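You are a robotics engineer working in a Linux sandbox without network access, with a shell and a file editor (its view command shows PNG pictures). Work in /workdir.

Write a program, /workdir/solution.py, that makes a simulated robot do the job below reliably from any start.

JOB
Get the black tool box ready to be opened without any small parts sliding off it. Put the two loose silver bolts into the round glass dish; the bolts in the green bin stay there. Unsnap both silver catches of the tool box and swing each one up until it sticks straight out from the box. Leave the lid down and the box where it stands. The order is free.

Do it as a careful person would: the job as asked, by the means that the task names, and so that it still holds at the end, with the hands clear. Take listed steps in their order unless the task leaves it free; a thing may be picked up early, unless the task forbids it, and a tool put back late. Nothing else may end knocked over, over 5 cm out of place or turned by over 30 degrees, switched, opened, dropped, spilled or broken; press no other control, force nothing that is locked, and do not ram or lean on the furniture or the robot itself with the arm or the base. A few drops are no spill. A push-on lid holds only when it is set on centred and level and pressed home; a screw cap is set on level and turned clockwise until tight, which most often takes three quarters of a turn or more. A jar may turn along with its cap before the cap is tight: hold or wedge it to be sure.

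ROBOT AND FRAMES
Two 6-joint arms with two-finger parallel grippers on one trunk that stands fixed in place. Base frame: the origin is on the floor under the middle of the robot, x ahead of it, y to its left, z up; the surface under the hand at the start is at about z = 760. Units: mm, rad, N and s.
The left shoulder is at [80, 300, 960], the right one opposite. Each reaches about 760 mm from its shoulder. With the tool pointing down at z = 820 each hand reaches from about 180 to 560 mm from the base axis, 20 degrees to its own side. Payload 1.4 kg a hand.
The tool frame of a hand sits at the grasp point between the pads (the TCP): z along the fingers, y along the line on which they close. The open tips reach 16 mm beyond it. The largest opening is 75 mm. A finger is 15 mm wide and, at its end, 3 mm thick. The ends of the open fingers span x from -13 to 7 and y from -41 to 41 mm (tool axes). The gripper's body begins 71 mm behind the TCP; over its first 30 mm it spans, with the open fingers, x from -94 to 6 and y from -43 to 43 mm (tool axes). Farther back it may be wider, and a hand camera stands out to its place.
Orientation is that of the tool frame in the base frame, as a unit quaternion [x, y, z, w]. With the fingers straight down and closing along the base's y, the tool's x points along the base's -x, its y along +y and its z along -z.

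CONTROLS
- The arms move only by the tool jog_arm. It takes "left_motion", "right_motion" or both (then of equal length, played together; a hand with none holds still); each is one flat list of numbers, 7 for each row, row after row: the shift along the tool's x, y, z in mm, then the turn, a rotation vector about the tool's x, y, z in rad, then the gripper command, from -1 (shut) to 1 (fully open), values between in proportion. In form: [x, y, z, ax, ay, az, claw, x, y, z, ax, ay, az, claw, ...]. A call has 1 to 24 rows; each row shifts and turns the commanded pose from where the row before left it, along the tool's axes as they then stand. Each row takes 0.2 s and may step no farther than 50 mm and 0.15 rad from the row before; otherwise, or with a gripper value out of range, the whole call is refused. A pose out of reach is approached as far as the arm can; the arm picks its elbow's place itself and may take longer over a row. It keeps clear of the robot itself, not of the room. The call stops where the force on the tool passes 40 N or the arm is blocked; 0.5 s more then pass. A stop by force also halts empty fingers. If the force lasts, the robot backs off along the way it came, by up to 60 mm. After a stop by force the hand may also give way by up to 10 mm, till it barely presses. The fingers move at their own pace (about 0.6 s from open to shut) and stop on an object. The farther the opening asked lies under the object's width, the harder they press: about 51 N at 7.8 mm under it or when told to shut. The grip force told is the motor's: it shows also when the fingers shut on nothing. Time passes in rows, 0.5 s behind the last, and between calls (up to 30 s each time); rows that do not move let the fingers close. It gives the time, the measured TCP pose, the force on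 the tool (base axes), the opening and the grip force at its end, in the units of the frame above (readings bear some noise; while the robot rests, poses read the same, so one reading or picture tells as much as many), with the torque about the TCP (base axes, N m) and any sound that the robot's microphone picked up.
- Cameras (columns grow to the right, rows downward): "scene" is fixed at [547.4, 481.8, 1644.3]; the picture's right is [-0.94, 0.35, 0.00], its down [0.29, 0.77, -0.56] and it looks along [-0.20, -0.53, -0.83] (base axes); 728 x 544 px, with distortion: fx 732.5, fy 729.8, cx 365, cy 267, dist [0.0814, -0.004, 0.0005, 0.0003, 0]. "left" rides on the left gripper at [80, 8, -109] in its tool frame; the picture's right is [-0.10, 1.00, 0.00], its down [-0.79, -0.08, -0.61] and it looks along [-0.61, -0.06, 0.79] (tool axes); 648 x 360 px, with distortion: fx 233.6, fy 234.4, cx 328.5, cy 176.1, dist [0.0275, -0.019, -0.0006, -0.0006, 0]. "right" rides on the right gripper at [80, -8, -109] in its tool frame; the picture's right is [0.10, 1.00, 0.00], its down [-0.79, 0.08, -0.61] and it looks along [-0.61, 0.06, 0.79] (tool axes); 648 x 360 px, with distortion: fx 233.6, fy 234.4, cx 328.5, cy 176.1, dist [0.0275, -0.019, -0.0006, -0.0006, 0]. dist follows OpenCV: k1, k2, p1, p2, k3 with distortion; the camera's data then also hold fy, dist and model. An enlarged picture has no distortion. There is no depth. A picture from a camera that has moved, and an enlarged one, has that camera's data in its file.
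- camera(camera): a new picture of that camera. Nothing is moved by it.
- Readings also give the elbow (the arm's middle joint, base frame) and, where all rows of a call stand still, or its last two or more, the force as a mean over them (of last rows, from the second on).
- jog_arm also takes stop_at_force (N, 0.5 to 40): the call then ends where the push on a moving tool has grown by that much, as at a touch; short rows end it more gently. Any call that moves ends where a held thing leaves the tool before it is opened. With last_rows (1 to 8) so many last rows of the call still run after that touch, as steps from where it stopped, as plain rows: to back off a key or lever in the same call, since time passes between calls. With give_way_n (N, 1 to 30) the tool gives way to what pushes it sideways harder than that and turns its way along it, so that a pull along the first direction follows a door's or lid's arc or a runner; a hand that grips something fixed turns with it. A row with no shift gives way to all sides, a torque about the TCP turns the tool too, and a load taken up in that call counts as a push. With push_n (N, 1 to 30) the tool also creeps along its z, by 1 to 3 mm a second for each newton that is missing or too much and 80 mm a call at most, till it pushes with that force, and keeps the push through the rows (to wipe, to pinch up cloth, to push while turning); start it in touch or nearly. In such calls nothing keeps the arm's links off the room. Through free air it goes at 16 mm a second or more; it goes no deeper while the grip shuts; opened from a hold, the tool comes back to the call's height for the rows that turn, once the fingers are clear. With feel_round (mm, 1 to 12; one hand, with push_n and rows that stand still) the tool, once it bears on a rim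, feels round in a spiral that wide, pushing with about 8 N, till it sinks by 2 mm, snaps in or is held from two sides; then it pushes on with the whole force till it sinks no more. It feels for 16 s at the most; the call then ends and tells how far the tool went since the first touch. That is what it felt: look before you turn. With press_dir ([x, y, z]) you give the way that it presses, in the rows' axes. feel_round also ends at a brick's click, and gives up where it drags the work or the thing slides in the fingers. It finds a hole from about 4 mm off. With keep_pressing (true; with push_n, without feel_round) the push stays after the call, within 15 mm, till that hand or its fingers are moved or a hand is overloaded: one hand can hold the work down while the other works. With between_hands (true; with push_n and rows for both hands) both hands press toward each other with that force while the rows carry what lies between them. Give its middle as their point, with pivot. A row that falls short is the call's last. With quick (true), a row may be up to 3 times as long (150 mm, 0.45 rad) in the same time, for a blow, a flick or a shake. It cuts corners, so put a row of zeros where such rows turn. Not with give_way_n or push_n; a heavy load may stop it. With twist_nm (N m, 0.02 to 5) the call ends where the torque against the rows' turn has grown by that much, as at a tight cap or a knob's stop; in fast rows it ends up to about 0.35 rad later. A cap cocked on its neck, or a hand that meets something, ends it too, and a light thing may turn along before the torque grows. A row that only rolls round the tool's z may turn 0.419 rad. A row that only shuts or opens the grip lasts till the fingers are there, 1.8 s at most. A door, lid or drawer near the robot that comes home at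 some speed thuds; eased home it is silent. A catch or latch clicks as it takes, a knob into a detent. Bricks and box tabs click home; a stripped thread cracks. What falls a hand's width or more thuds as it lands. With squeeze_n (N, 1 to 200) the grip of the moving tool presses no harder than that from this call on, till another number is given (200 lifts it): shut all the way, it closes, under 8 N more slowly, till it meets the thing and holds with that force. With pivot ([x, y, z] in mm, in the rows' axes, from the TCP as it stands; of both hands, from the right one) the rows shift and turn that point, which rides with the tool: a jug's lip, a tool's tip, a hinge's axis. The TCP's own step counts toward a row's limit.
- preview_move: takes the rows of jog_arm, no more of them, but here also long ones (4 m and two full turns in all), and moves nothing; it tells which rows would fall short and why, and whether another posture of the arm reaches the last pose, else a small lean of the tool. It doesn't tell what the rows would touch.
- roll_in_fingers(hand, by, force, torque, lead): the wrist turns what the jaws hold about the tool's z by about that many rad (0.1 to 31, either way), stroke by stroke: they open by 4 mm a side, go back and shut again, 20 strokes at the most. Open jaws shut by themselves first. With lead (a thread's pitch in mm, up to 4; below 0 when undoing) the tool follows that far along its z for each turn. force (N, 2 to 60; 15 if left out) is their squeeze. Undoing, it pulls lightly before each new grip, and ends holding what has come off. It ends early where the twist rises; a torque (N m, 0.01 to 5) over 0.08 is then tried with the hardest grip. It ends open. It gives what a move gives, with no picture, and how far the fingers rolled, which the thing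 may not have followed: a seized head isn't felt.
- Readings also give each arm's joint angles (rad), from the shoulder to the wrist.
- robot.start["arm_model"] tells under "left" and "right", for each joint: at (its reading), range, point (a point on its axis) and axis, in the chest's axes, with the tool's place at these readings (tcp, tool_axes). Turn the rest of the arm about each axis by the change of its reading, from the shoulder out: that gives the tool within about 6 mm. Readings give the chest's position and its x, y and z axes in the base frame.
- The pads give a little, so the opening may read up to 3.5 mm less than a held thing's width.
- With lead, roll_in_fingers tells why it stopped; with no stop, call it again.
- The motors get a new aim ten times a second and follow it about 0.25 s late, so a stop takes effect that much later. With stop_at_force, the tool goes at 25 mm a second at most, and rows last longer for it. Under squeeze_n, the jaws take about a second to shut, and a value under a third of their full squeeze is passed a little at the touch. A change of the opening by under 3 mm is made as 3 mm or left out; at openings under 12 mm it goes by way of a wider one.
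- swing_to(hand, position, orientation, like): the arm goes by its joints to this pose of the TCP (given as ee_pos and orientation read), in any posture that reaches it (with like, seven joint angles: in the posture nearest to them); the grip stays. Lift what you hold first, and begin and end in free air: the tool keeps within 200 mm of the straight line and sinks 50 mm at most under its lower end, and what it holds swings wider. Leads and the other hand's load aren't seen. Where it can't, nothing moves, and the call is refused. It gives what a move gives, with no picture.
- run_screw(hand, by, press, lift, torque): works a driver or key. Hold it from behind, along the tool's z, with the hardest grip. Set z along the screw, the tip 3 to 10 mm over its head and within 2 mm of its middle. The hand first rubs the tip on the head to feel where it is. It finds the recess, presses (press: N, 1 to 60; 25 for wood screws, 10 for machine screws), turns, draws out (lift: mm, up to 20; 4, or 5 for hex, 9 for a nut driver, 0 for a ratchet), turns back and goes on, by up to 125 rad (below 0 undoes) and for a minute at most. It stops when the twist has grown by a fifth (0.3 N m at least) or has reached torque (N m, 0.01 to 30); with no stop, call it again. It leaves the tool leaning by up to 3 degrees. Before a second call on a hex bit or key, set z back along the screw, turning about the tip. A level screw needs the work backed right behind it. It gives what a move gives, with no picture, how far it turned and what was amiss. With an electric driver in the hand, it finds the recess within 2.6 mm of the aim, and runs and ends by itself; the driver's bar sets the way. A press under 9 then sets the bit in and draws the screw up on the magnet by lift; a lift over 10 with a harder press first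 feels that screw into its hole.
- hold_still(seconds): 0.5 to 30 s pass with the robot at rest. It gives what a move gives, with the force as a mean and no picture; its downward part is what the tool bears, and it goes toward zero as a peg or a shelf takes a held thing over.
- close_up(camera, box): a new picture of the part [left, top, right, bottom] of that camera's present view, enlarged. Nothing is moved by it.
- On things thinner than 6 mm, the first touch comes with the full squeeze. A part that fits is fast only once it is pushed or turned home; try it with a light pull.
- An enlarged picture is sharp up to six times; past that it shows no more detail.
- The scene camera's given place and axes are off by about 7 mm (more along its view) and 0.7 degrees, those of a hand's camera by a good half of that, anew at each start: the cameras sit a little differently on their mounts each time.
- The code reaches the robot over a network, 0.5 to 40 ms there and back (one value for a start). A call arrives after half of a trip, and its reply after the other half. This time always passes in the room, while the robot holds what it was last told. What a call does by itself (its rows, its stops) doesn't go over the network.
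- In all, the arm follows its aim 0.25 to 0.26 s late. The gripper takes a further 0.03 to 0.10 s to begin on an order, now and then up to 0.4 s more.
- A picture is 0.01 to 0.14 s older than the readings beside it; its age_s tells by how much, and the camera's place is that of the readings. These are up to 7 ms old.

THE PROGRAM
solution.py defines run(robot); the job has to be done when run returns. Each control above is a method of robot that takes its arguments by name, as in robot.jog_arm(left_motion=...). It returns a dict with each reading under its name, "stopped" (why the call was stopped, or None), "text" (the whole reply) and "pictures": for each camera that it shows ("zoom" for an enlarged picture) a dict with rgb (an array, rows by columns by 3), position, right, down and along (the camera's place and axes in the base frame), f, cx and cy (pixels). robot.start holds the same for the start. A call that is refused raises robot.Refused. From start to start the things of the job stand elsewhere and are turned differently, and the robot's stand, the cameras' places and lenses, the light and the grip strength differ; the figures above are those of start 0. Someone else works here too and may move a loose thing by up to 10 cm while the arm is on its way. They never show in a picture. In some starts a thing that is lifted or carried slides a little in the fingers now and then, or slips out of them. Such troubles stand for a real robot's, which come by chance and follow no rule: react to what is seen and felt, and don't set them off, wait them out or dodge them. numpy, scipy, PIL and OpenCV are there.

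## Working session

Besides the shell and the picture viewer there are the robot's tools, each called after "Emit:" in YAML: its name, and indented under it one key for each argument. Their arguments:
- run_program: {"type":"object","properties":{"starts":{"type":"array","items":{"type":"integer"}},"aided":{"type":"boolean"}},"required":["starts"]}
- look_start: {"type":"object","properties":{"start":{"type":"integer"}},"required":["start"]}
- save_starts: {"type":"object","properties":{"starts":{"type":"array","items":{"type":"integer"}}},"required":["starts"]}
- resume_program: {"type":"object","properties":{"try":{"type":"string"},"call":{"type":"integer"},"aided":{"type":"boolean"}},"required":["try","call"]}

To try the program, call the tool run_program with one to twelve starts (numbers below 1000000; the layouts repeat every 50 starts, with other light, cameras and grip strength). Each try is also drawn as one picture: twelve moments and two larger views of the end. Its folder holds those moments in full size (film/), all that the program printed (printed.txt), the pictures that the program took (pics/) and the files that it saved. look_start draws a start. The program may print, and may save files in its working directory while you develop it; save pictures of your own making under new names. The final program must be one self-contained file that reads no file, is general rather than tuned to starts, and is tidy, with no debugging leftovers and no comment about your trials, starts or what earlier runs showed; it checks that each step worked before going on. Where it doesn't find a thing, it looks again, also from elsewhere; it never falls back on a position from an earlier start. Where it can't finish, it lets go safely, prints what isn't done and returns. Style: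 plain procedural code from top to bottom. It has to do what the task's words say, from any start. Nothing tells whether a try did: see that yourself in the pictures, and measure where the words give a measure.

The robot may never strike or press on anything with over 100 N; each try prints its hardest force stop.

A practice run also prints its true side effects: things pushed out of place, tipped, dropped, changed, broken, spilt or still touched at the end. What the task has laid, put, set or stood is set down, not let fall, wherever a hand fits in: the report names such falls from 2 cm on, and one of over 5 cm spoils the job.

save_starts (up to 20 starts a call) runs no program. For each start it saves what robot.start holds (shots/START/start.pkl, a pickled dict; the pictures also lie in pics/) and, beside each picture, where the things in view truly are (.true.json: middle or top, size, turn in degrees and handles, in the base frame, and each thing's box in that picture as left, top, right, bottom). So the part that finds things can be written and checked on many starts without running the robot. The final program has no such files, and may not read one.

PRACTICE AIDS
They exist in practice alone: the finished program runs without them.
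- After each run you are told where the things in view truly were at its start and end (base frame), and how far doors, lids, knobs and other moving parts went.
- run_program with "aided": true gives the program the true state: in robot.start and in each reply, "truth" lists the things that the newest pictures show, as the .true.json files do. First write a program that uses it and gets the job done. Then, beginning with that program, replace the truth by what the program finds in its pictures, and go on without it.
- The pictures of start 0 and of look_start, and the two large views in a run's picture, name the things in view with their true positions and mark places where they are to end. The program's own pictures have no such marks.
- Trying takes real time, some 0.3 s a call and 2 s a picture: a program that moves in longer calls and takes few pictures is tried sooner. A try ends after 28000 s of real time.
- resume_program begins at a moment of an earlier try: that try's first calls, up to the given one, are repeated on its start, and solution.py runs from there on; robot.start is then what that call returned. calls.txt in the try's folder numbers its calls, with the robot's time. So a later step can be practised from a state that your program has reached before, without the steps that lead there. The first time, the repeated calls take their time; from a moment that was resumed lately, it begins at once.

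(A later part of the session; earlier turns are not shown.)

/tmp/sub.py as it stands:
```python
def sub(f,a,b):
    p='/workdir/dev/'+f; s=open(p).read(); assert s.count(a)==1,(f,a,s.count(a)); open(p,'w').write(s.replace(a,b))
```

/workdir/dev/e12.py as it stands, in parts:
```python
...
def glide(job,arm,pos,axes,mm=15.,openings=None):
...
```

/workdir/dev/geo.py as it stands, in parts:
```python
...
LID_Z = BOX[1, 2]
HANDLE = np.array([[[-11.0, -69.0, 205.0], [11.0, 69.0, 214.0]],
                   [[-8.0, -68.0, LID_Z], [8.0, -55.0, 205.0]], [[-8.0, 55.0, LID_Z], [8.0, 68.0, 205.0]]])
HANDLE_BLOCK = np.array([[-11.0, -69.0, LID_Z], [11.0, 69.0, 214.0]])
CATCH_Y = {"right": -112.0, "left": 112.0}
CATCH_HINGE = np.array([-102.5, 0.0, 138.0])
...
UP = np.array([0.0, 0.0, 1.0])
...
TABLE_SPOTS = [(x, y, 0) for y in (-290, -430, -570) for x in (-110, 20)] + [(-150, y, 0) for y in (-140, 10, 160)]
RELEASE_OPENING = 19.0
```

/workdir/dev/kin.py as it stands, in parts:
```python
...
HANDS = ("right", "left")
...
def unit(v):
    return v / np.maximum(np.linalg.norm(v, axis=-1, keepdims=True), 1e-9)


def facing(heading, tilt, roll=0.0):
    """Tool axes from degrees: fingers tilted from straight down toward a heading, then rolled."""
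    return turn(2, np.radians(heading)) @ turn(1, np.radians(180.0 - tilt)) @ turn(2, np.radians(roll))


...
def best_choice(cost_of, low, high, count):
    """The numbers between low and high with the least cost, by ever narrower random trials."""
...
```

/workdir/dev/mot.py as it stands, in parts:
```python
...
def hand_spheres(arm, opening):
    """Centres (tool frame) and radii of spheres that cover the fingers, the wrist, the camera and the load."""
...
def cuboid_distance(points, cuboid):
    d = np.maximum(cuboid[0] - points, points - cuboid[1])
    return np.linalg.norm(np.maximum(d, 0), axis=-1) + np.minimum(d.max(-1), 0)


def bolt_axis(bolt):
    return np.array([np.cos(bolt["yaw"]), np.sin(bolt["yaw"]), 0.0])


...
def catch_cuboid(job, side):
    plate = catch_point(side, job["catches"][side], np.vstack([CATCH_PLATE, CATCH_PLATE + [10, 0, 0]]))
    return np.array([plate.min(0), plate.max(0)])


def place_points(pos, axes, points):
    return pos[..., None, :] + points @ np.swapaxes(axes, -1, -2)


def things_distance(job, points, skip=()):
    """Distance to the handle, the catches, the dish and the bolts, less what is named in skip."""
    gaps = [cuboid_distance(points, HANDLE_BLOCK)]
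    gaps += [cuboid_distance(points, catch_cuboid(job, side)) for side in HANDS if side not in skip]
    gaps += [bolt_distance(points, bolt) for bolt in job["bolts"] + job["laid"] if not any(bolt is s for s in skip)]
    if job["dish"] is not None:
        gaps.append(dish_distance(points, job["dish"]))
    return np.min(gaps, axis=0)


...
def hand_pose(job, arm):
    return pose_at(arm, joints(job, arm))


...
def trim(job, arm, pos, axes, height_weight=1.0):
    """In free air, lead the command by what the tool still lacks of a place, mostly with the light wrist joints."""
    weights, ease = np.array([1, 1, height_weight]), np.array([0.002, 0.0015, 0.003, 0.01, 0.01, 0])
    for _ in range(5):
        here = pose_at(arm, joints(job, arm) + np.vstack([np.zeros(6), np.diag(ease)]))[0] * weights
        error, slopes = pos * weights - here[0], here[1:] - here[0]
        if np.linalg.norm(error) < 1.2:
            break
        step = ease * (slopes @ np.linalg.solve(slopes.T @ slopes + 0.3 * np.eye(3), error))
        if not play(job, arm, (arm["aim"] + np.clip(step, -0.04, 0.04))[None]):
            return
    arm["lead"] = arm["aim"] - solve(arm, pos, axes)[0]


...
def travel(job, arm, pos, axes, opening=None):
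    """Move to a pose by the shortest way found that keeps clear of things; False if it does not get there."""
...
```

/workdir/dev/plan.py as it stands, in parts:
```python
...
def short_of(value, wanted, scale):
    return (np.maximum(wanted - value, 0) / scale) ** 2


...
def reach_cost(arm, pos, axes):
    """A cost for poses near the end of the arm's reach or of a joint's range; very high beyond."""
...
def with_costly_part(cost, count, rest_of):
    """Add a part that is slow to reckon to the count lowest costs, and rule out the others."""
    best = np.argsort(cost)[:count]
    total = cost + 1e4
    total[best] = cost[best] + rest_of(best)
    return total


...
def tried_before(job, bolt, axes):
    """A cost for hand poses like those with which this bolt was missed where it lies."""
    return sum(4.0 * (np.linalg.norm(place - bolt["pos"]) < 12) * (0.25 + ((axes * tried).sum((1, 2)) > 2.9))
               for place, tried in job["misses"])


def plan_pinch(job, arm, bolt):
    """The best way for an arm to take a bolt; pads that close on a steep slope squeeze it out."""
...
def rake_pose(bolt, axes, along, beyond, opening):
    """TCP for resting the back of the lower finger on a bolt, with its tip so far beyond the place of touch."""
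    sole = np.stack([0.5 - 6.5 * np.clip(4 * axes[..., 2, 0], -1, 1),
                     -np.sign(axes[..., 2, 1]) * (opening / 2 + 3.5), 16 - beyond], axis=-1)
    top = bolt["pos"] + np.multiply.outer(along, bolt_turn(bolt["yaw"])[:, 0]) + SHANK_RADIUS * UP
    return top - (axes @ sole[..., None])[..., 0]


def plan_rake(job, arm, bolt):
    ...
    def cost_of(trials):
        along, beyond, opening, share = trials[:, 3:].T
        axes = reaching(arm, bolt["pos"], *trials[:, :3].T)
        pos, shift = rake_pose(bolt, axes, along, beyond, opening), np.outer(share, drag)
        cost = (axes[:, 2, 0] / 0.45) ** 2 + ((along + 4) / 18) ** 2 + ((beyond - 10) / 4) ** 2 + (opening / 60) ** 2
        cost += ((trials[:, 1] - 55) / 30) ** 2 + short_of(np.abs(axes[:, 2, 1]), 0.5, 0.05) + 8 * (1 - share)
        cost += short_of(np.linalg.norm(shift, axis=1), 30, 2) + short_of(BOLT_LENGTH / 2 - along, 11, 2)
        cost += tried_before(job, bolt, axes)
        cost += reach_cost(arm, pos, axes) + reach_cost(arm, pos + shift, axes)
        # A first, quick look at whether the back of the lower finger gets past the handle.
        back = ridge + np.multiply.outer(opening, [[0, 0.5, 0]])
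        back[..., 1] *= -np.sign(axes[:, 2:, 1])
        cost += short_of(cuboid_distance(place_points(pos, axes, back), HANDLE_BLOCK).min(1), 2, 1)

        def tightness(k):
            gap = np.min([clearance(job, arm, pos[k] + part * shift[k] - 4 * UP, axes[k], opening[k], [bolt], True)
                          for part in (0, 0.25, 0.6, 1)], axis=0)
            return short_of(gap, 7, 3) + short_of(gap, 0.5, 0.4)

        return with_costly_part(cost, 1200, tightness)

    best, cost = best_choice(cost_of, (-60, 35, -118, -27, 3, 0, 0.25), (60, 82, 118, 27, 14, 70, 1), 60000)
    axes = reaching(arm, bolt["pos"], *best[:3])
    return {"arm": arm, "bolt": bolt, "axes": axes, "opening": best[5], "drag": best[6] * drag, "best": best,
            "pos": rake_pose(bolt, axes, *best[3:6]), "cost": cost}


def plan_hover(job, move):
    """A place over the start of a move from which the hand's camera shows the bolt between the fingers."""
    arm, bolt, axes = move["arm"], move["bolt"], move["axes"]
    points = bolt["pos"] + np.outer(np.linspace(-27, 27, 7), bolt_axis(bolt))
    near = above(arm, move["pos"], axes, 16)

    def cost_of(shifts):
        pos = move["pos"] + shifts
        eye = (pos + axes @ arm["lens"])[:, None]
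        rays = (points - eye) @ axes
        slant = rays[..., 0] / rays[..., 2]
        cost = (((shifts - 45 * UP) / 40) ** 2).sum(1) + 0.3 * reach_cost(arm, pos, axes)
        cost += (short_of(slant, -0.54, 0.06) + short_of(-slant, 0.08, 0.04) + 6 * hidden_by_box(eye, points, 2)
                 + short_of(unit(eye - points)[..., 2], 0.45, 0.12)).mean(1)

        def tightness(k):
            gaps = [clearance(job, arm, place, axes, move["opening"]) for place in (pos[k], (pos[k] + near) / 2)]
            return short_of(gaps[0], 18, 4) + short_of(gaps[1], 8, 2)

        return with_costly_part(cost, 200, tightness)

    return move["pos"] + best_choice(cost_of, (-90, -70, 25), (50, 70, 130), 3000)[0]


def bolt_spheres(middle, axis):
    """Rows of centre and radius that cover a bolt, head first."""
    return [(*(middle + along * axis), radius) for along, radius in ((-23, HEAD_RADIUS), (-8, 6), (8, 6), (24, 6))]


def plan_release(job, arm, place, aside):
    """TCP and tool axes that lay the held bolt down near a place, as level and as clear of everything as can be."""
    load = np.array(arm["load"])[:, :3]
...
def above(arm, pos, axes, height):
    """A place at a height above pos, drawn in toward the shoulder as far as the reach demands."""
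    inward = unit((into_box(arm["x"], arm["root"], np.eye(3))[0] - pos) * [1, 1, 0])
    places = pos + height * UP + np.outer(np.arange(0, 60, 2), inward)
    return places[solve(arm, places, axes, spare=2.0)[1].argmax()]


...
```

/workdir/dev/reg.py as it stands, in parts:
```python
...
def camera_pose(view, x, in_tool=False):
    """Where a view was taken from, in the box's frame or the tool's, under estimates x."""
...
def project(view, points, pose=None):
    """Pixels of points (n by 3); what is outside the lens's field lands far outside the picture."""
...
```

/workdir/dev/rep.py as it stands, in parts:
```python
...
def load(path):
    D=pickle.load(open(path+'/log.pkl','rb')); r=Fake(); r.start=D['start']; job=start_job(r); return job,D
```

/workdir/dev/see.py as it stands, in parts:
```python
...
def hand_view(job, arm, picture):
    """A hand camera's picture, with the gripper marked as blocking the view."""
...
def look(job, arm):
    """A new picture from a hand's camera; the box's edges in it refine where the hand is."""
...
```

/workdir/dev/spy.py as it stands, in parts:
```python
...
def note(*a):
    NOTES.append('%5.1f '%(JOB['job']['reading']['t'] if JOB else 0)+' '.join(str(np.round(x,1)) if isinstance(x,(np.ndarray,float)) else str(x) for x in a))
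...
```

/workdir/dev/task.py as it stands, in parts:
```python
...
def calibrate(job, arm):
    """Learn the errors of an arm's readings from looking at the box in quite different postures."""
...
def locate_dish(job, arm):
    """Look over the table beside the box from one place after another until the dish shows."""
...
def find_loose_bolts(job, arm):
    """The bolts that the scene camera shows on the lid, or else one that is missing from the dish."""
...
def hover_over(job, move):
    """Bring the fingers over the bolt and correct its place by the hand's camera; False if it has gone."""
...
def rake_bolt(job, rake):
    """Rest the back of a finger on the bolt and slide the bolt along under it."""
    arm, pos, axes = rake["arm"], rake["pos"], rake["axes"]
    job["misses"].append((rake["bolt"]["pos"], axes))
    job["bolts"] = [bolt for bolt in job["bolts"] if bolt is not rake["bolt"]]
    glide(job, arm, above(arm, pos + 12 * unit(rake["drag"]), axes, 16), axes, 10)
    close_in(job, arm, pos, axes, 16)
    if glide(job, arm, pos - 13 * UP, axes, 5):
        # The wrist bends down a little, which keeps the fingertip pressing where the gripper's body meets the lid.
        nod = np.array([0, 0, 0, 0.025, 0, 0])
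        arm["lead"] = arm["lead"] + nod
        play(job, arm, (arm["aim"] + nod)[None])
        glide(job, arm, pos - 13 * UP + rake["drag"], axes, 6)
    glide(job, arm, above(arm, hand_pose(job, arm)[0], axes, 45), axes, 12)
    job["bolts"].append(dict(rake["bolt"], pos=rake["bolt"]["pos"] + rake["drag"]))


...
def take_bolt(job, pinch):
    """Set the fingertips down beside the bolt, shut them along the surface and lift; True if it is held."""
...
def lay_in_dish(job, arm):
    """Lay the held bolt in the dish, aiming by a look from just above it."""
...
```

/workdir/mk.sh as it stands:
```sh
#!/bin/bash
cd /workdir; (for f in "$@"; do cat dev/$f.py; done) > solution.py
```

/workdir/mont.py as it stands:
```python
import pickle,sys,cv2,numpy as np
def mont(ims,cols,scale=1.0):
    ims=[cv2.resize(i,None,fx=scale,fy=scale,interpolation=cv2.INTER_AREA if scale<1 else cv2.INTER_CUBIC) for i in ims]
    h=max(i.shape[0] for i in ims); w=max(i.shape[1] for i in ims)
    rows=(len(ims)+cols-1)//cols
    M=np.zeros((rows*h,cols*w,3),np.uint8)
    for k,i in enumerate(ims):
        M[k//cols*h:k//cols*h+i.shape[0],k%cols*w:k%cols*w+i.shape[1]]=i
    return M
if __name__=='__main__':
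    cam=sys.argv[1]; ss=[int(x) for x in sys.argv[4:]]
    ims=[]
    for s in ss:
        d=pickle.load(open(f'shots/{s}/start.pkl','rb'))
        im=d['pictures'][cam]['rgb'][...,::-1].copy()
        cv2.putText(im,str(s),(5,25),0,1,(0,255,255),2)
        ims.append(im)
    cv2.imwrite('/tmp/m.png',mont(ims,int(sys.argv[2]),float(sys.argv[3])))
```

```bash
cd /workdir; cat > dev/e13.py <<'E'
NP=[0]
def snap(job,arm,b,txt):
    NP[0]+=1; rb=job['robot'].r; p,ax=hand_pose(job,arm); m=MOV[-1]
    note(NP[0],txt,p,'tilt %.1f'%np.degrees(np.arccos(-ax[2,2])),'xz %.2f'%ax[2,0],'lag',np.degrees(m['q']-m['path'][-1]),m['f'])
    v=hand_view(job,arm,rb.camera(camera=arm['name'])['pictures'][arm['name']]); v['pose']=camera_pose(v,arm['x'])
    u=project(v,p[None])[0]
    r=rb.close_up(camera=arm['name'],box=[int(u[0]-90),int(u[1]-50),int(u[0]+90),int(u[1]+90)]); p=r['pictures']['zoom']
    cv2.imwrite('h%d.png'%NP[0],(16*np.sqrt(p['rgb'][...,::-1].astype(float))).clip(0,255).astype(np.uint8))
    u=project(job['scene_view'],b[None])[0]
    r=rb.close_up(camera='scene',box=[int(u[0]-50),int(u[1]-70),int(u[0]+110),int(u[1]+50)]); p=r['pictures']['zoom']
    cv2.imwrite('s%d.png'%NP[0],(16*np.sqrt(p['rgb'][...,::-1].astype(float))).clip(0,255).astype(np.uint8))
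    note([(t['centre'],t['yaw']) for t in r['truth'] if t['name']=='bolt'])
_mb=move_bolts
def move_bolts(job,arm):
    calibrate(job,arm); locate_dish(job,arm)
    for k in range(3):
        job['bolts']=find_loose_bolts(job,arm)
        if len(job['bolts'])<2: break
        b=min(job['bolts'],key=lambda b:b['pos'][0]); P=plan_pinch(job,arm,b)
        if hover_over(job,P) and take_bolt(job,P): lay_in_dish(job,arm)
    b=job['bolts'][0]
    axes=facing(17,81.5,-90); op=36.; pos=rake_pose(b,axes,np.array(-10.),np.array(10.),np.array(op)); note('pos',pos)
    lev=facing(17,84,-90); back=-75*unit(axes[:,2]*[1,1,0])
    travel(job,arm,pos+back+45*UP,lev,op); look(job,arm)
    glide(job,arm,pos+back+6*UP,lev,8); trim(job,arm,pos+back+6*UP,lev); snap(job,arm,b['pos'],'entry')
    glide(job,arm,pos+back/3+5*UP,lev,5); snap(job,arm,b['pos'],'half'); trim(job,arm,pos+back/3+5*UP,lev); snap(job,arm,b['pos'],'half trimmed')
    glide(job,arm,pos+5*UP,lev,5); snap(job,arm,b['pos'],'in')
    glide(job,arm,pos-6*UP,facing(17,79,-90),5); snap(job,arm,b['pos'],'press')
    glide(job,arm,pos-6*UP+[0,-30,0],facing(17,79,-90),5); snap(job,arm,b['pos'],'dragged')
    glide(job,arm,pos+5*UP+[0,-30,0],lev,5); glide(job,arm,pos+5*UP+[0,-30,0]+back,lev,5); snap(job,arm,b['pos'],'out')
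    glide(job,arm,pos+50*UP+[0,-30,0]+back,lev,8)
def open_catch(job,arm): pass
E
./mk.sh kin geo reg mot see find plan task dbg spy e13
```

```text
(no output)
```

Emit:
run_program:
  starts: [2153,2203,2353]
  aided: true

```text
start 2153: the program ran to its end; ended at 92 s after 75 calls; force stops 0; side effects: none; picture: runs/028_start2153/film.png
truly, at the start (base frame, mm): bolt middle [736.0, -3.0, 945.0], turned -58.0 degrees; glass dish middle [688.0, -425.0, 772.0], turned 51.0 degrees; bolt middle [612.0, 12.0, 945.0], turned -96.0 degrees; right tool box catch middle [569.0, -112.0, 870.0], turned to -0.0 degrees (shut 0.0, open 100.0); left tool box catch middle [569.0, 112.0, 870.0], turned to -0.0 degrees (shut 0.0, open 100.0); debug probe middle [778.0, -354.0, 764.0], turned -90.0 degrees; tool box lid middle [679.0, 0.0, 925.0], turned to -0.0 degrees (shut 0.0, open 105.0); tool box middle [675.0, 0.0, 820.0], turned -90.0 degrees
truly, at the end (base frame, mm): bolt middle [774.0, 11.0, 945.0], turned -60.0 degrees; glass dish middle [688.0, -425.0, 772.0], turned 51.0 degrees; bolt middle [692.0, -414.0, 773.0], turned 155.0 degrees; right tool box catch middle [603.0, -91.0, 870.0], turned to -0.0 degrees (shut 0.0, open 100.0); left tool box catch middle [612.0, 133.0, 870.0], turned to -0.0 degrees (shut 0.0, open 100.0)
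truly, parts that move: right tool box catch turns from 0 (shut) to 100 (open) degrees: -0 at the start, -0 to -0 on the way, -0 at the end; left tool box catch turns from 0 (shut) to 100 (open) degrees: -0 at the start, -0 to -0 on the way, -0 at the end; tool box lid turns from 0 (shut) to 105 (open) degrees: -0 at the start, -0 to -0 on the way, -0 at the end

start 2203: the program ran to its end; ended at 106 s after 81 calls; force stops 0; side effects: none; picture: runs/028_start2203/film.png
truly, at the start (base frame, mm): bolt middle [736.0, -3.0, 945.0], turned -58.0 degrees; glass dish middle [688.0, -425.0, 772.0], turned 51.0 degrees; bolt middle [612.0, 12.0, 945.0], turned -96.0 degrees; right tool box catch middle [569.0, -112.0, 870.0], turned to -0.0 degrees (shut 0.0, open 100.0); left tool box catch middle [569.0, 112.0, 870.0], turned to -0.0 degrees (shut 0.0, open 100.0); tool box lid middle [679.0, 0.0, 925.0], turned to -0.0 degrees (shut 0.0, open 105.0); tool box middle [675.0, 0.0, 820.0], turned -90.0 degrees
truly, at the end (base frame, mm): bolt middle [775.0, 7.0, 945.0], turned -60.0 degrees; glass dish middle [688.0, -425.0, 772.0], turned 51.0 degrees; bolt middle [690.0, -432.0, 771.0], turned -172.0 degrees; right tool box catch middle [604.0, -96.0, 870.0], turned to -0.0 degrees (shut 0.0, open 100.0); left tool box catch middle [612.0, 128.0, 870.0], turned to -0.0 degrees (shut 0.0, open 100.0)
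truly, parts that move: right tool box catch turns from 0 (shut) to 100 (open) degrees: -0 at the start, -0 to -0 on the way, -0 at the end; left tool box catch turns from 0 (shut) to 100 (open) degrees: -0 at the start, -0 to -0 on the way, -0 at the end; tool box lid turns from 0 (shut) to 105 (open) degrees: -0 at the start, -0 to -0 on the way, -0 at the end; lamp shade turns from 0 (shut) to 40 (open) degrees: 0 at the start, 0 to 0 on the way, 0 at the end

start 2353: the program ran to its end; ended at 93 s after 76 calls; force stops 0; side effects: none; picture: runs/028_start2353/film.png
truly, at the start (base frame, mm): bolt middle [736.0, -3.0, 945.0], turned -58.0 degrees; glass dish middle [688.0, -425.0, 772.0], turned 51.0 degrees; bolt middle [612.0, 12.0, 945.0], turned -96.0 degrees; right tool box catch middle [569.0, -112.0, 870.0], turned to -0.0 degrees (shut 0.0, open 100.0); left tool box catch middle [569.0, 112.0, 870.0], turned to -0.0 degrees (shut 0.0, open 100.0); debug probe middle [778.0, -354.0, 764.0], turned -90.0 degrees; tool box lid middle [679.0, 0.0, 925.0], turned to -0.0 degrees (shut 0.0, open 105.0); tool box middle [675.0, 0.0, 820.0], turned -90.0 degrees
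truly, at the end (base frame, mm): bolt middle [775.0, 7.0, 945.0], turned -59.0 degrees; glass dish middle [688.0, -425.0, 772.0], turned 51.0 degrees; bolt middle [695.0, -415.0, 773.0], turned 156.0 degrees; right tool box catch middle [605.0, -96.0, 870.0], turned to -0.0 degrees (shut 0.0, open 100.0); left tool box catch middle [612.0, 128.0, 870.0], turned to -0.0 degrees (shut 0.0, open 100.0)
truly, parts that move: right tool box catch turns from 0 (shut) to 100 (open) degrees: -0 at the start, -0 to -0 on the way, -0 at the end; left tool box catch turns from 0 (shut) to 100 (open) degrees: -0 at the start, -0 to -0 on the way, -0 at the end; tool box lid turns from 0 (shut) to 105 (open) degrees: -0 at the start, -0 to -0 on the way, -0 at the end
```

```bash
cd /workdir; grep -A20 " pos " runs/028_start2153/notes.txt | cut -c1-170; python3 -c "
from mont import *
ims=[cv2.resize(cv2.imread('runs/028_start%s/%s%d.png'%(s,c,k)),(440,340)) for s in ('2153',) for c in 'hs' for k in (1,2,4)]+[cv2.resize(cv2.imread('runs/028_start2203/s%d.png'%k),(440,340)) for k in (1,2,4)]
cv2.imwrite('/tmp/m.png',mont(ims,3,1.0))"
```

```text
 55.6 pos [ 48.2   5.  211.2]
 67.7 1 entry [-22.2 -16.7 231.8] tilt 84.3 xz 0.03 lag [ -0.5  -2.5  -2.5 -10.1   1.   -1.9] [3.7, 1.1, 4.8]
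 67.7 [([736.0, -3.0, 945.0], -58.0), ([692.0, -414.0, 773.0], 155.0)]
 70.6 2 half [ 17.7  -0.8 231.5] tilt 82.3 xz 0.04 lag [ 0.3 -4.2 -1.1 -7.7  2.4 -1.7] [-11.3, -4.7, 8.9]
 70.6 [([771.0, 10.0, 945.0], -60.0), ([692.0, -414.0, 773.0], 155.0)]
 72.2 STOP trim stopped in row 1 (right hand): the arm was blocked (hand on something outside); the commanded pose is now the measured one [] [ 22.5  -0.  243.7]
 72.2 3 half trimmed [ 22.5  -0.  243.7] tilt 83.9 xz 0.04 lag [  0.5  -4.5  -2.6 -10.3   2.9  -2.5] [1.4, 1.4, -0.7]
 72.2 [([774.0, 11.0, 945.0], -60.0), ([692.0, -414.0, 773.0], 155.0)]
 74.5 4 in [ 43.7   9.5 238.8] tilt 86.0 xz -0.01 lag [ 0.4 -2.3  1.2 -1.  -0.3 -0.1] [-13.4, -6.7, 3.7]
 74.5 [([774.0, 11.0, 945.0], -60.0), ([692.0, -414.0, 773.0], 155.0)]
 76.0 5 press [ 45.4  10.5 238.3] tilt 82.8 xz -0.01 lag [ 0.5 -2.4  0.5 -2.  -0.1 -0.5] [-9.2, -4.9, 2.2]
 76.0 [([774.0, 11.0, 945.0], -60.0), ([692.0, -414.0, 773.0], 155.0)]
 78.1 6 dragged [ 43.9   4.2 239.1] tilt 84.2 xz -0.02 lag [ 1.7 -0.6 -2.  -2.8 -2.5 -0.1] [5.4, 7.0, 3.1]
 78.1 [([774.0, 11.0, 945.0], -60.0), ([692.0, -414.0, 773.0], 155.0)]
 83.1 7 out [-22.1 -44.  210.6] tilt 83.0 xz -0.00 lag [-0.2  0.5 -0.5  1.1 -1.3  0.1] [6.2, 3.2, -0.9]
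 83.1 [([774.0, 11.0, 945.0], -60.0), ([692.0, -414.0, 773.0], 155.0)]
```

View /tmp/m.png

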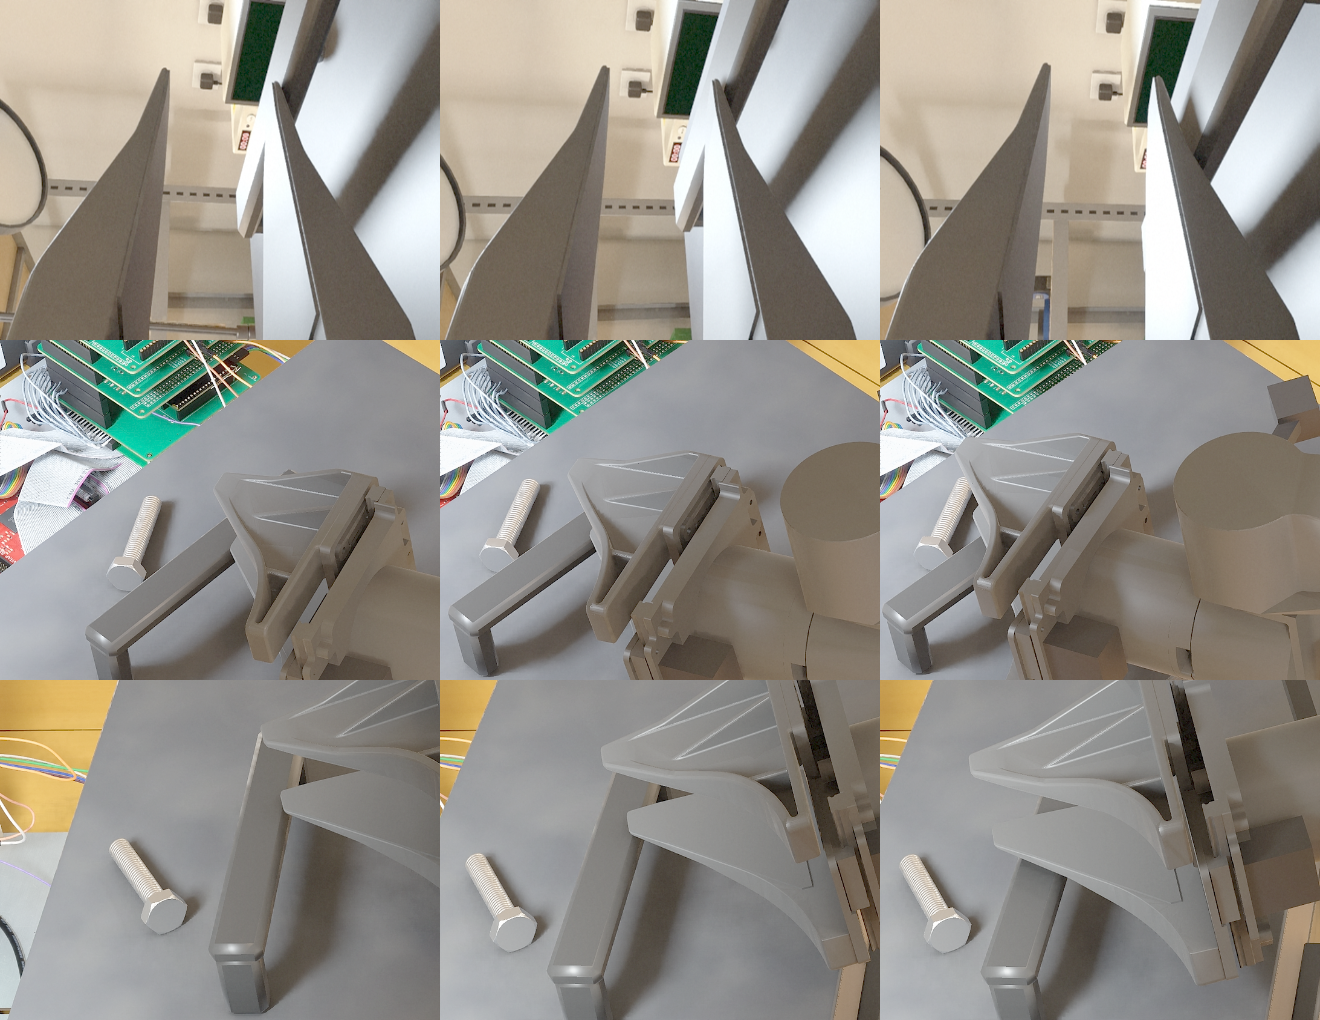

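```bash
cd /workdir; sed -i 's/back=-75\*/back=-102*/; s/back\/3/back*.3/g' dev/e13.py; ./mk.sh kin geo reg mot see find plan task dbg spy e13
```

```text
(no output)
```

Emit:
run_program:
  starts: [2153,2203,2353]
  aided: true

```text
start 2153: the program ran to its end; ended at 98 s after 79 calls; force stops 0; side effects: none; picture: runs/029_start2153/film.png
truly, at the start (base frame, mm): bolt middle [736.0, -3.0, 945.0], turned -58.0 degrees; glass dish middle [688.0, -425.0, 772.0], turned 51.0 degrees; bolt middle [612.0, 12.0, 945.0], turned -96.0 degrees; right tool box catch middle [569.0, -112.0, 870.0], turned to -0.0 degrees (shut 0.0, open 100.0); left tool box catch middle [569.0, 112.0, 870.0], turned to -0.0 degrees (shut 0.0, open 100.0); debug probe middle [778.0, -354.0, 764.0], turned -90.0 degrees; tool box lid middle [679.0, 0.0, 925.0], turned to -0.0 degrees (shut 0.0, open 105.0); tool box middle [675.0, 0.0, 820.0], turned -90.0 degrees
truly, at the end (base frame, mm): bolt middle [730.0, -31.0, 943.0], turned -62.0 degrees; glass dish middle [688.0, -425.0, 772.0], turned 51.0 degrees; bolt middle [687.0, -412.0, 773.0], turned -176.0 degrees; right tool box catch middle [569.0, -112.0, 870.0], turned to -0.0 degrees (shut 0.0, open 100.0); left tool box catch middle [569.0, 112.0, 870.0], turned to -0.0 degrees (shut 0.0, open 100.0)
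truly, parts that move: right tool box catch turns from 0 (shut) to 100 (open) degrees: -0 at the start, -0 to -0 on the way, -0 at the end; left tool box catch turns from 0 (shut) to 100 (open) degrees: -0 at the start, -0 to -0 on the way, -0 at the end; tool box lid turns from 0 (shut) to 105 (open) degrees: -0 at the start, -0 to -0 on the way, -0 at the end

start 2203: the program ran to its end; ended at 96 s after 78 calls; force stops 0; side effects: none; picture: runs/029_start2203/film.png
truly, at the start (base frame, mm): bolt middle [736.0, -3.0, 945.0], turned -58.0 degrees; glass dish middle [688.0, -425.0, 772.0], turned 51.0 degrees; bolt middle [612.0, 12.0, 945.0], turned -96.0 degrees; right tool box catch middle [569.0, -112.0, 870.0], turned to -0.0 degrees (shut 0.0, open 100.0); left tool box catch middle [569.0, 112.0, 870.0], turned to -0.0 degrees (shut 0.0, open 100.0); tool box lid middle [679.0, 0.0, 925.0], turned to -0.0 degrees (shut 0.0, open 105.0); tool box middle [675.0, 0.0, 820.0], turned -90.0 degrees
truly, at the end (base frame, mm): bolt middle [725.0, -33.0, 942.0], turned -59.0 degrees; glass dish middle [688.0, -425.0, 772.0], turned 51.0 degrees; bolt middle [690.0, -433.0, 773.0], turned 179.0 degrees; right tool box catch middle [569.0, -112.0, 870.0], turned to -0.0 degrees (shut 0.0, open 100.0); left tool box catch middle [569.0, 112.0, 870.0], turned to -0.0 degrees (shut 0.0, open 100.0)
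truly, parts that move: right tool box catch turns from 0 (shut) to 100 (open) degrees: -0 at the start, -0 to -0 on the way, -0 at the end; left tool box catch turns from 0 (shut) to 100 (open) degrees: -0 at the start, -0 to -0 on the way, -0 at the end; tool box lid turns from 0 (shut) to 105 (open) degrees: -0 at the start, -0 to -0 on the way, -0 at the end

start 2353: the program ran to its end; ended at 97 s after 77 calls; force stops 0; side effects: none; picture: runs/029_start2353/film.png
truly, at the start (base frame, mm): bolt middle [736.0, -3.0, 945.0], turned -58.0 degrees; glass dish middle [688.0, -425.0, 772.0], turned 51.0 degrees; bolt middle [612.0, 12.0, 945.0], turned -96.0 degrees; right tool box catch middle [569.0, -112.0, 870.0], turned to -0.0 degrees (shut 0.0, open 100.0); left tool box catch middle [569.0, 112.0, 870.0], turned to -0.0 degrees (shut 0.0, open 100.0); debug probe middle [778.0, -354.0, 764.0], turned -90.0 degrees; tool box lid middle [679.0, 0.0, 925.0], turned to -0.0 degrees (shut 0.0, open 105.0); tool box middle [675.0, 0.0, 820.0], turned -90.0 degrees
truly, at the end (base frame, mm): bolt middle [661.0, -47.0, 945.0], turned -14.0 degrees; glass dish middle [688.0, -425.0, 772.0], turned 51.0 degrees; bolt middle [685.0, -432.0, 773.0], turned 157.0 degrees; right tool box catch middle [569.0, -112.0, 870.0], turned to -0.0 degrees (shut 0.0, open 100.0); left tool box catch middle [569.0, 112.0, 870.0], turned to -0.0 degrees (shut 0.0, open 100.0)
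truly, parts that move: right tool box catch turns from 0 (shut) to 100 (open) degrees: -0 at the start, -0 to -0 on the way, -0 at the end; left tool box catch turns from 0 (shut) to 100 (open) degrees: -0 at the start, -0 to -0 on the way, -0 at the end; tool box lid turns from 0 (shut) to 105 (open) degrees: -0 at the start, -0 to 0.1 on the way, -0 at the end
```

```bash
cd /workdir; grep -h -A20 " pos " runs/029_start*/notes.txt | cut -c1-130 | sed 's/, (\[6.*//' ; python3 -c "
from mont import *
ims=[cv2.resize(cv2.imread('runs/029_start%s/%s%d.png'%(s,c,k)),(380,295)) for s in ('2153','2203') for c in 'hs' for k in (3,4,5,6)]
cv2.imwrite('/tmp/m.png',mont(ims,4,1.0))"
```

```text
 56.6 pos [ 48.4   4.9 211.2]
 69.5 1 entry [-49.9 -24.9 214.4] tilt 82.6 xz 0.00 lag [ 0.  -0.8  0.5  0.2  0.5  0.3] [-2.1, -0.6, 0.6]
 69.5 [([736.0, -3.0, 945.0], -58.0)
 73.4 2 half [ 16.5  -2.8 215.5] tilt 83.3 xz -0.01 lag [ 0.2 -1.1  1.3 -1.   0.6  0.4] [-8.8, -5.7, 1.1]
 73.4 [([736.0, -3.0, 945.0], -58.0)
 77.4 3 half trimmed [ 19.5  -4.7 213.7] tilt 82.6 xz 0.00 lag [ 0.1 -0.9  0.7  0.3 -0.   0.2] [-0.8, 0.7, 0.4]
 77.4 [([736.0, -3.0, 945.0], -58.0)
 79.5 4 in [ 47.6   4.6 218.5] tilt 83.3 xz -0.00 lag [ 0.2 -1.4  1.4 -0.7  0.1  0.3] [-8.8, -5.0, 1.7]
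 79.5 [([737.0, -3.0, 945.0], -58.0)
 81.0 5 press [ 49.1   4.1 217.6] tilt 80.5 xz -0.00 lag [ 0.2 -1.6  1.6 -3.   0.2 -0.4] [-4.0, -1.4, -0.8]
 81.0 [([737.0, -3.0, 946.0], -58.0)
 83.0 6 dragged [ 50.3 -15.4 217.6] tilt 81.0 xz -0.01 lag [ 0.7 -0.2 -0.9 -2.4 -0.6  0.1] [7.2, 5.1, 0.8]
 83.0 [([738.0, -20.0, 945.0], -57.0)
 89.2 7 out [-43.9 -55.6 214. ] tilt 83.7 xz 0.01 lag [-0.3  0.3 -0.3 -1.1 -0.6 -0.5] [7.5, 3.4, -2.1]
 89.2 [([730.0, -31.0, 943.0], -62.0)
--
 57.9 pos [ 48.4   5.  211.2]
 70.6 1 entry [-49.  -25.1 215.7] tilt 83.3 xz 0.00 lag [-0.2 -0.4  0.2 -0.2 -0.1  0. ] [-2.5, 0.1, 0.9]
 70.6 [([736.0, -3.0, 945.0], -58.0)
 74.3 2 half [ 16.6  -2.7 215.8] tilt 83.6 xz -0.00 lag [ 0.1 -0.8  1.  -1.   0.2  0.3] [-7.8, -4.3, 0.9]
 74.3 [([736.0, -3.0, 945.0], -58.0)
 75.3 3 half trimmed [ 18.6  -4.8 216.3] tilt 83.6 xz -0.00 lag [ 0.1 -0.8  0.9 -0.9  0.2  0.2] [-7.2, -3.4, 0.4]
 75.3 [([736.0, -3.0, 945.0], -58.0)
 77.4 4 in [ 47.3   5.4 217.2] tilt 83.7 xz -0.01 lag [ 0.2 -0.9  0.9 -0.9  0.4  0.3] [-9.6, -5.4, 0.4]
 77.4 [([737.0, -3.0, 945.0], -59.0)
 79.0 5 press [ 49.    5.1 216.7] tilt 80.8 xz -0.01 lag [ 0.2 -1.   0.8 -2.8  0.6 -0.1] [-15.0, -8.1, 0.8]
 79.0 [([738.0, -3.0, 945.0], -59.0)
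 80.9 6 dragged [ 49.4 -13.1 216.9] tilt 81.3 xz -0.02 lag [ 0.8  0.3 -1.4 -2.4 -0.4  0.2] [6.9, 5.7, 1.1]
 80.9 [([739.0, -20.0, 945.0], -57.0)
 87.2 7 out [-43.1 -54.6 214.7] tilt 84.2 xz 0.00 lag [-0.4  0.8 -1.  -1.2 -0.5 -0.3] [4.1, 1.6, -0.3]
 87.2 [([725.0, -33.0, 942.0], -59.0)
--
 57.5 pos [ 48.2   4.9 211.2]
 69.3 1 entry [-49.8 -24.8 218. ] tilt 83.1 xz 0.00 lag [-0.2 -0.8 -0.4 -0.3  0.6  0.2] [-0.9, -1.4, 3.0]
 69.3 [([736.0, -3.0, 945.0], -58.0)
 73.1 2 half [ 15.2   0.  212.4] tilt 82.5 xz 0.00 lag [ 0.2 -0.8  0.3 -0.5  0.2  0.1] [-10.0, -5.7, 0.8]
 73.1 [([736.0, -3.0, 945.0], -58.0)
 76.3 3 half trimmed [ 18.9  -4.6 216.5] tilt 83.3 xz 0.00 lag [ 0.1 -0.6  0.2  0.3  0.3  0.1] [-5.0, -1.3, 1.5]
 76.3 [([736.0, -3.0, 945.0], -58.0)
 78.4 4 in [ 48.3   5.  219.9] tilt 84.1 xz -0.00 lag [ 0.2 -0.5  0.1 -0.5  0.5  0.2] [-9.2, -5.5, 0.4]
 78.4 [([736.0, -3.0, 945.0], -58.0)
 80.0 5 press [ 49.5   5.3 217.6] tilt 80.8 xz -0.01 lag [ 0.2 -0.8  0.1 -2.1  0.4 -0.2] [-8.7, -4.6, -0.9]
 80.0 [([736.0, -4.0, 946.0], -58.0)
 81.9 6 dragged [ 49.3 -11.8 216.7] tilt 81.3 xz -0.01 lag [ 0.9  0.6 -1.9 -1.8 -0.5 -0.1] [7.0, 5.3, 0.8]
 81.9 [([736.0, -18.0, 945.0], -56.0)
 88.2 7 out [-43.3 -55.7 218. ] tilt 84.5 xz -0.00 lag [-0.4  0.5 -1.1 -0.8 -0.5 -0.2] [5.9, 2.6, -0.4]
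 88.2 [([662.0, -47.0, 946.0], -15.0)
```

View /tmp/m.png

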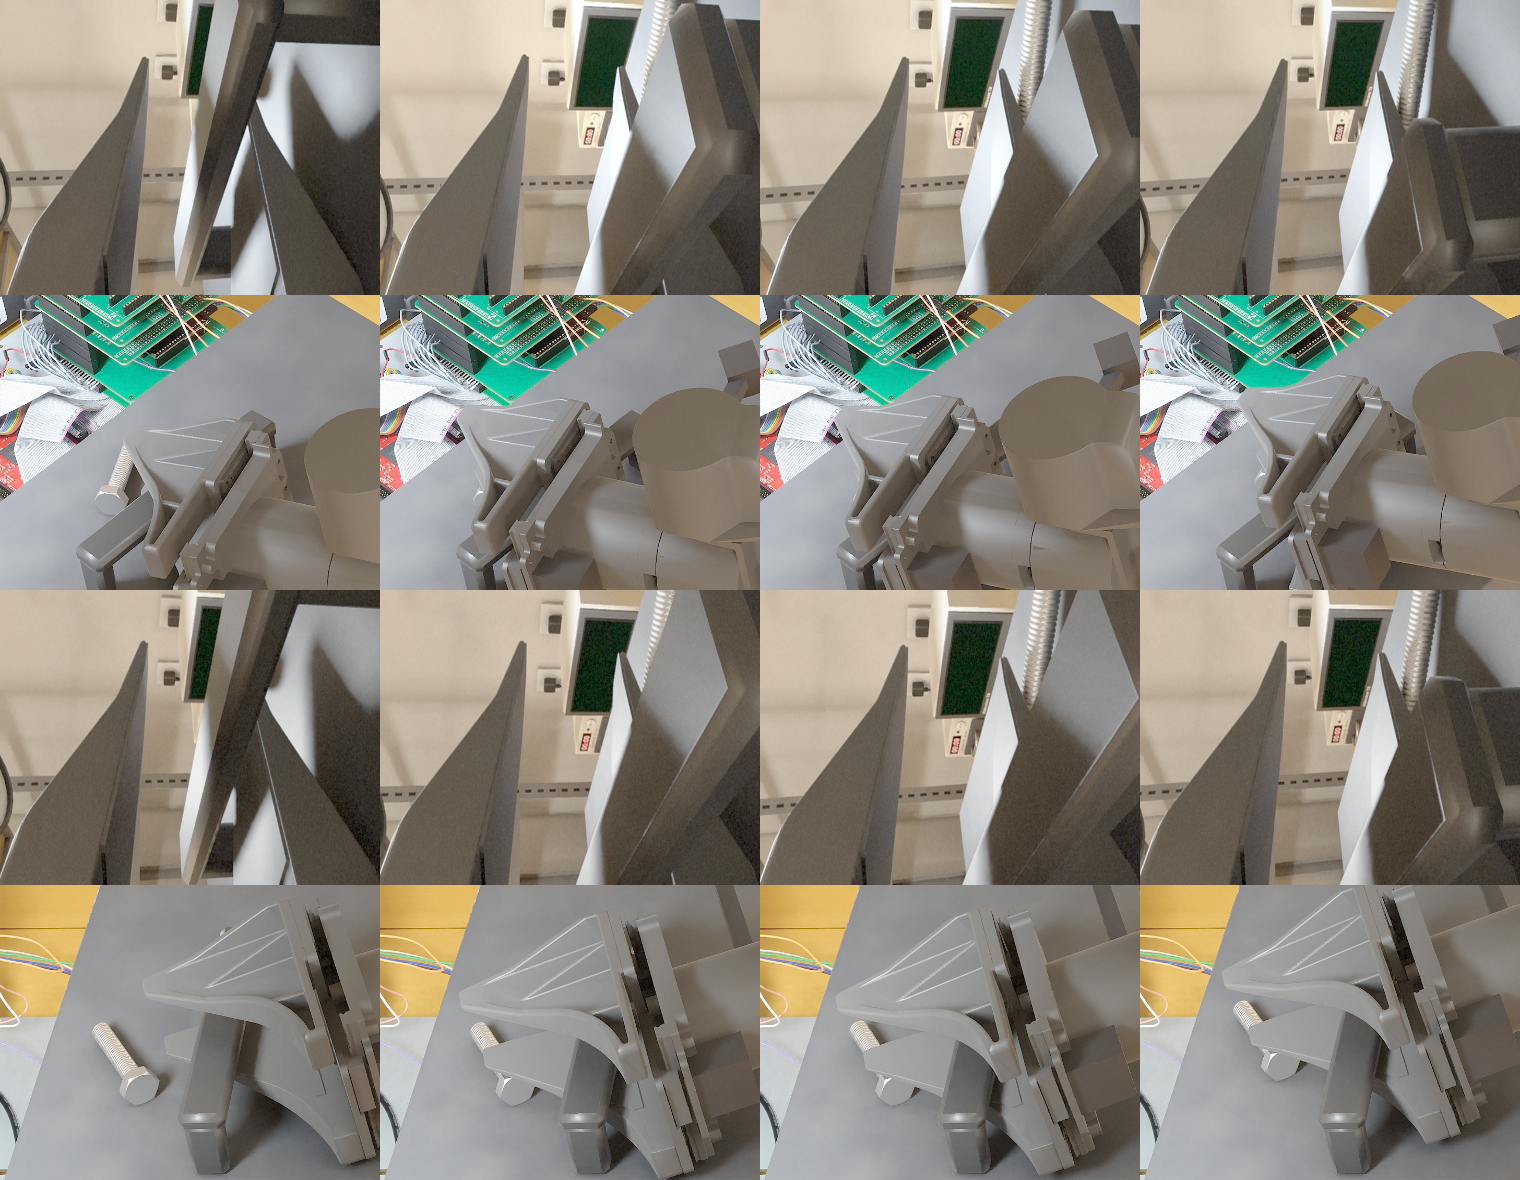

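```bash
cd /workdir; cat > /tmp/t54.py <<'E'
import pickle,glob,numpy as np
np.set_printoptions(precision=3,suppress=True,linewidth=200)
T=[]
for f in sorted(glob.glob('runs/02[2-5]_*/log.pkl')):
    M=pickle.load(open(f,'rb'))['mov']; k=0
    while k<len(M):
        if M[k]['tag'].endswith('trim'):
            j=k
            while j+1<len(M) and M[j+1]['tag'].endswith('trim'): j+=1
            T.append((np.abs(M[j]['path'][-1]-M[k-1]['path'][-1]),j-k+1,M[k]['tag'],f[5:20])); k=j
        k+=1
A=np.array([t[0] for t in T]); print(len(T)); print(np.percentile(A,(50,90,99,100),axis=0)); print(np.bincount([t[1] for t in T]))
for t in sorted(T,key=lambda t:-t[0].max())[:12]: print(t)
E
python3 /tmp/t54.py
```

```text
409
[[0.002 0.001 0.002 0.007 0.005 0.   ]
 [0.005 0.003 0.008 0.019 0.015 0.   ]
 [0.011 0.006 0.011 0.03  0.027 0.   ]
 [0.014 0.094 0.222 0.204 0.032 0.007]]
[  0 150 126  62  37  34]
(array([0.004, 0.094, 0.222, 0.204, 0.027, 0.007]), 3, 'take_bolt/close_in/trim', '023_start12216/')
(array([0.005, 0.001, 0.004, 0.039, 0.009, 0.   ]), 5, 'rake_bolt/close_in/trim', '025_start1003/l')
(array([0.002, 0.002, 0.001, 0.032, 0.003, 0.   ]), 1, 'work_catch/trim', '022_start284/lo')
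(array([0.008, 0.004, 0.005, 0.013, 0.032, 0.   ]), 5, 'work_catch/trim', '022_start226/lo')
(array([0.014, 0.008, 0.006, 0.006, 0.031, 0.   ]), 4, 'work_catch/trim', '022_start172/lo')
(array([0.002, 0.   , 0.003, 0.031, 0.019, 0.   ]), 5, 'rake_bolt/close_in/trim', '025_start1003/l')
(array([0.   , 0.001, 0.004, 0.031, 0.005, 0.   ]), 5, 'rake_bolt/close_in/trim', '025_start1003/l')
(array([0.011, 0.004, 0.008, 0.021, 0.029, 0.   ]), 4, 'work_catch/trim', '023_start1101/l')
(array([0.01 , 0.007, 0.008, 0.013, 0.029, 0.   ]), 5, 'work_catch/trim', '025_start1734/l')
(array([0.005, 0.006, 0.01 , 0.026, 0.013, 0.   ]), 5, 'work_catch/trim', '023_start12216/')
(array([0.014, 0.006, 0.008, 0.011, 0.026, 0.   ]), 3, 'work_catch/trim', '022_start172/lo')
(array([0.001, 0.   , 0.003, 0.026, 0.004, 0.   ]), 1, 'lay_in_dish/set_down/close_in/trim', '025_start2153/l')
```

```bash
cd /workdir; python3 - <<'E'
exec(open('/tmp/sub.py').read())
sub('mot.py','''    for _ in range(5):
        here = pose_at''','''    first = arm["aim"]
    for _ in range(5):
        here = pose_at''')
sub('mot.py','''(arm["aim"] + np.clip(step, -0.04, 0.04))[None]''','''np.clip(arm["aim"] + step, first - 0.04, first + 0.04)[None]''')
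sub('mot.py','''    gaps = [cuboid_distance(points, HANDLE_BLOCK)]
    gaps += [cuboid_distance(points, catch_cuboid(job, side)) for side in HANDS if side not in skip]
''','''    gaps = [cuboid_distance(points, part) for part in (HANDLE_POSTS if "bar" in skip else [HANDLE_BLOCK])]
    gaps += [cuboid_distance(points, catch_cuboid(job, side)) for side in HANDS]
''')
sub('mot.py','''less what is named in skip''','''less the bolts or the "bar" named in skip''')
sub('geo.py','''CATCH_Y =''','''HANDLE_POSTS = HANDLE[1:]
CATCH_Y =''')
sub('geo.py','''RELEASE_OPENING = 19.0''','''RELEASE_OPENING = 19.0

# A finger fits under the handle's bar and over a bolt at about this tilt, with the other finger above the bar.
UNDER_BAR_TILT, UNDER_BAR_OPENING = 81.5, 36.0''')
sub('plan.py','''HANDLE_BLOCK).min(1), 2, 1)''','''HANDLE_BLOCK).min(1), 4, 1)''')
sub('plan.py','''part * shift[k] - 4 * UP''','''part * shift[k] - 2 * UP''')
sub('plan.py','''short_of(gap, 7, 3) + short_of(gap, 0.5, 0.4)''','''short_of(gap, 9, 3) + short_of(gap, 2, 0.5)''')
sub('plan.py',''' "best": best,
''','''
''')
sub('plan.py','''"drag": best[6] * drag,
            "pos": rake_pose(bolt, axes, *best[3:6]), "cost": cost}
''','''"drag": best[6] * drag,
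            "pos": rake_pose(bolt, axes, *best[3:6]), "cost": cost, "do": rake_bolt}


def plan_draw(job, arm, bolt):
    """The best way for an arm to reach through the handle and draw a bolt that lies behind it to the front."""
    if bolt["floor"] != LID_Z or bolt["pos"][0] < 15:
        return {"cost": np.inf}
    centres, radii = hand_spheres(arm, UNDER_BAR_OPENING)
    spheres, shares = np.array(bolt_spheres(bolt["pos"], bolt_axis(bolt))), np.linspace(0, 1, 9)

    def pose_of(trials):
        axes = facing(trials[..., 0], UNDER_BAR_TILT, 90 * np.sign(trials[..., 1]))
        pos = rake_pose(bolt, axes, trials[..., 2], trials[..., 3], UNDER_BAR_OPENING)
        return pos, axes, np.stack([-55 - pos[..., 0], trials[..., 4], 0 * pos[..., 0]], axis=-1)

    def cost_of(trials):
        pos, axes, drag = pose_of(trials)
        cost = ((trials[:, 2] + 12) / 18) ** 2 + ((trials[:, 3] - 12) / 4) ** 2 + (trials[:, 4] / 80) ** 2
        cost += reach_cost(arm, pos, axes) + reach_cost(arm, pos + drag, axes) + tried_before(job, bolt, axes)

        def tightness(k):
            points, shifts = place_points(pos[k], axes[k], centres), shares[:, None, None, None] * drag[k, None]
            depth = (cuboid_distance(points, HANDLE_BLOCK) - radii)[:, centres[:, 2] < -60].min(1)
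            hand = (things_distance(job, points + shifts, [bolt, "bar"]) - radii).min((0, 2))
            load = (things_distance(job, spheres[:, :3] + shifts, [bolt, "bar"]) - spheres[:, 3]).min((0, 2))
            return short_of(np.minimum(depth, hand), 9, 3) + short_of(hand, 3, 0.5) + short_of(load, 8, 4)

        return with_costly_part(cost, 600, tightness)

    best, cost = best_choice(cost_of, (-40, -1, -24, 4, -60), (40, 1, 18, 18, 60), 6000)
    pos, axes, drag = pose_of(best)
    return {"arm": arm, "bolt": bolt, "axes": axes, "opening": UNDER_BAR_OPENING, "drag": drag,
            "pos": pos + drag, "cost": cost, "do": draw_bolt_through}
''')
sub('task.py','''    glide(job, arm, above(arm, pos + 12 * unit(rake["drag"]), axes, 16), axes, 10)
''','')
E
grep -n "skip" dev/mot.py dev/plan.py dev/task.py; grep -n "def draw_bolt" dev/*.py
```

```text
dev/mot.py:61:def things_distance(job, points, skip=()):
dev/mot.py:62:    """Distance to the handle, the catches, the dish and the bolts, less the bolts or the "bar" named in skip."""
dev/mot.py:63:    gaps = [cuboid_distance(points, part) for part in (HANDLE_POSTS if "bar" in skip else [HANDLE_BLOCK])]
dev/mot.py:65:    gaps += [bolt_distance(points, bolt) for bolt in job["bolts"] + job["laid"] if not any(bolt is s for s in skip)]
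dev/mot.py:71:def clearance(job, arm, pos, axes, opening, skip=(), tips_down=False):
dev/mot.py:78:    return (np.minimum(ground, things_distance(job, points, skip)) - radii).min(-1)
dev/dbg.py:28:def draw_bolt(view,b,im,sc,col=(0,255,0)):
```

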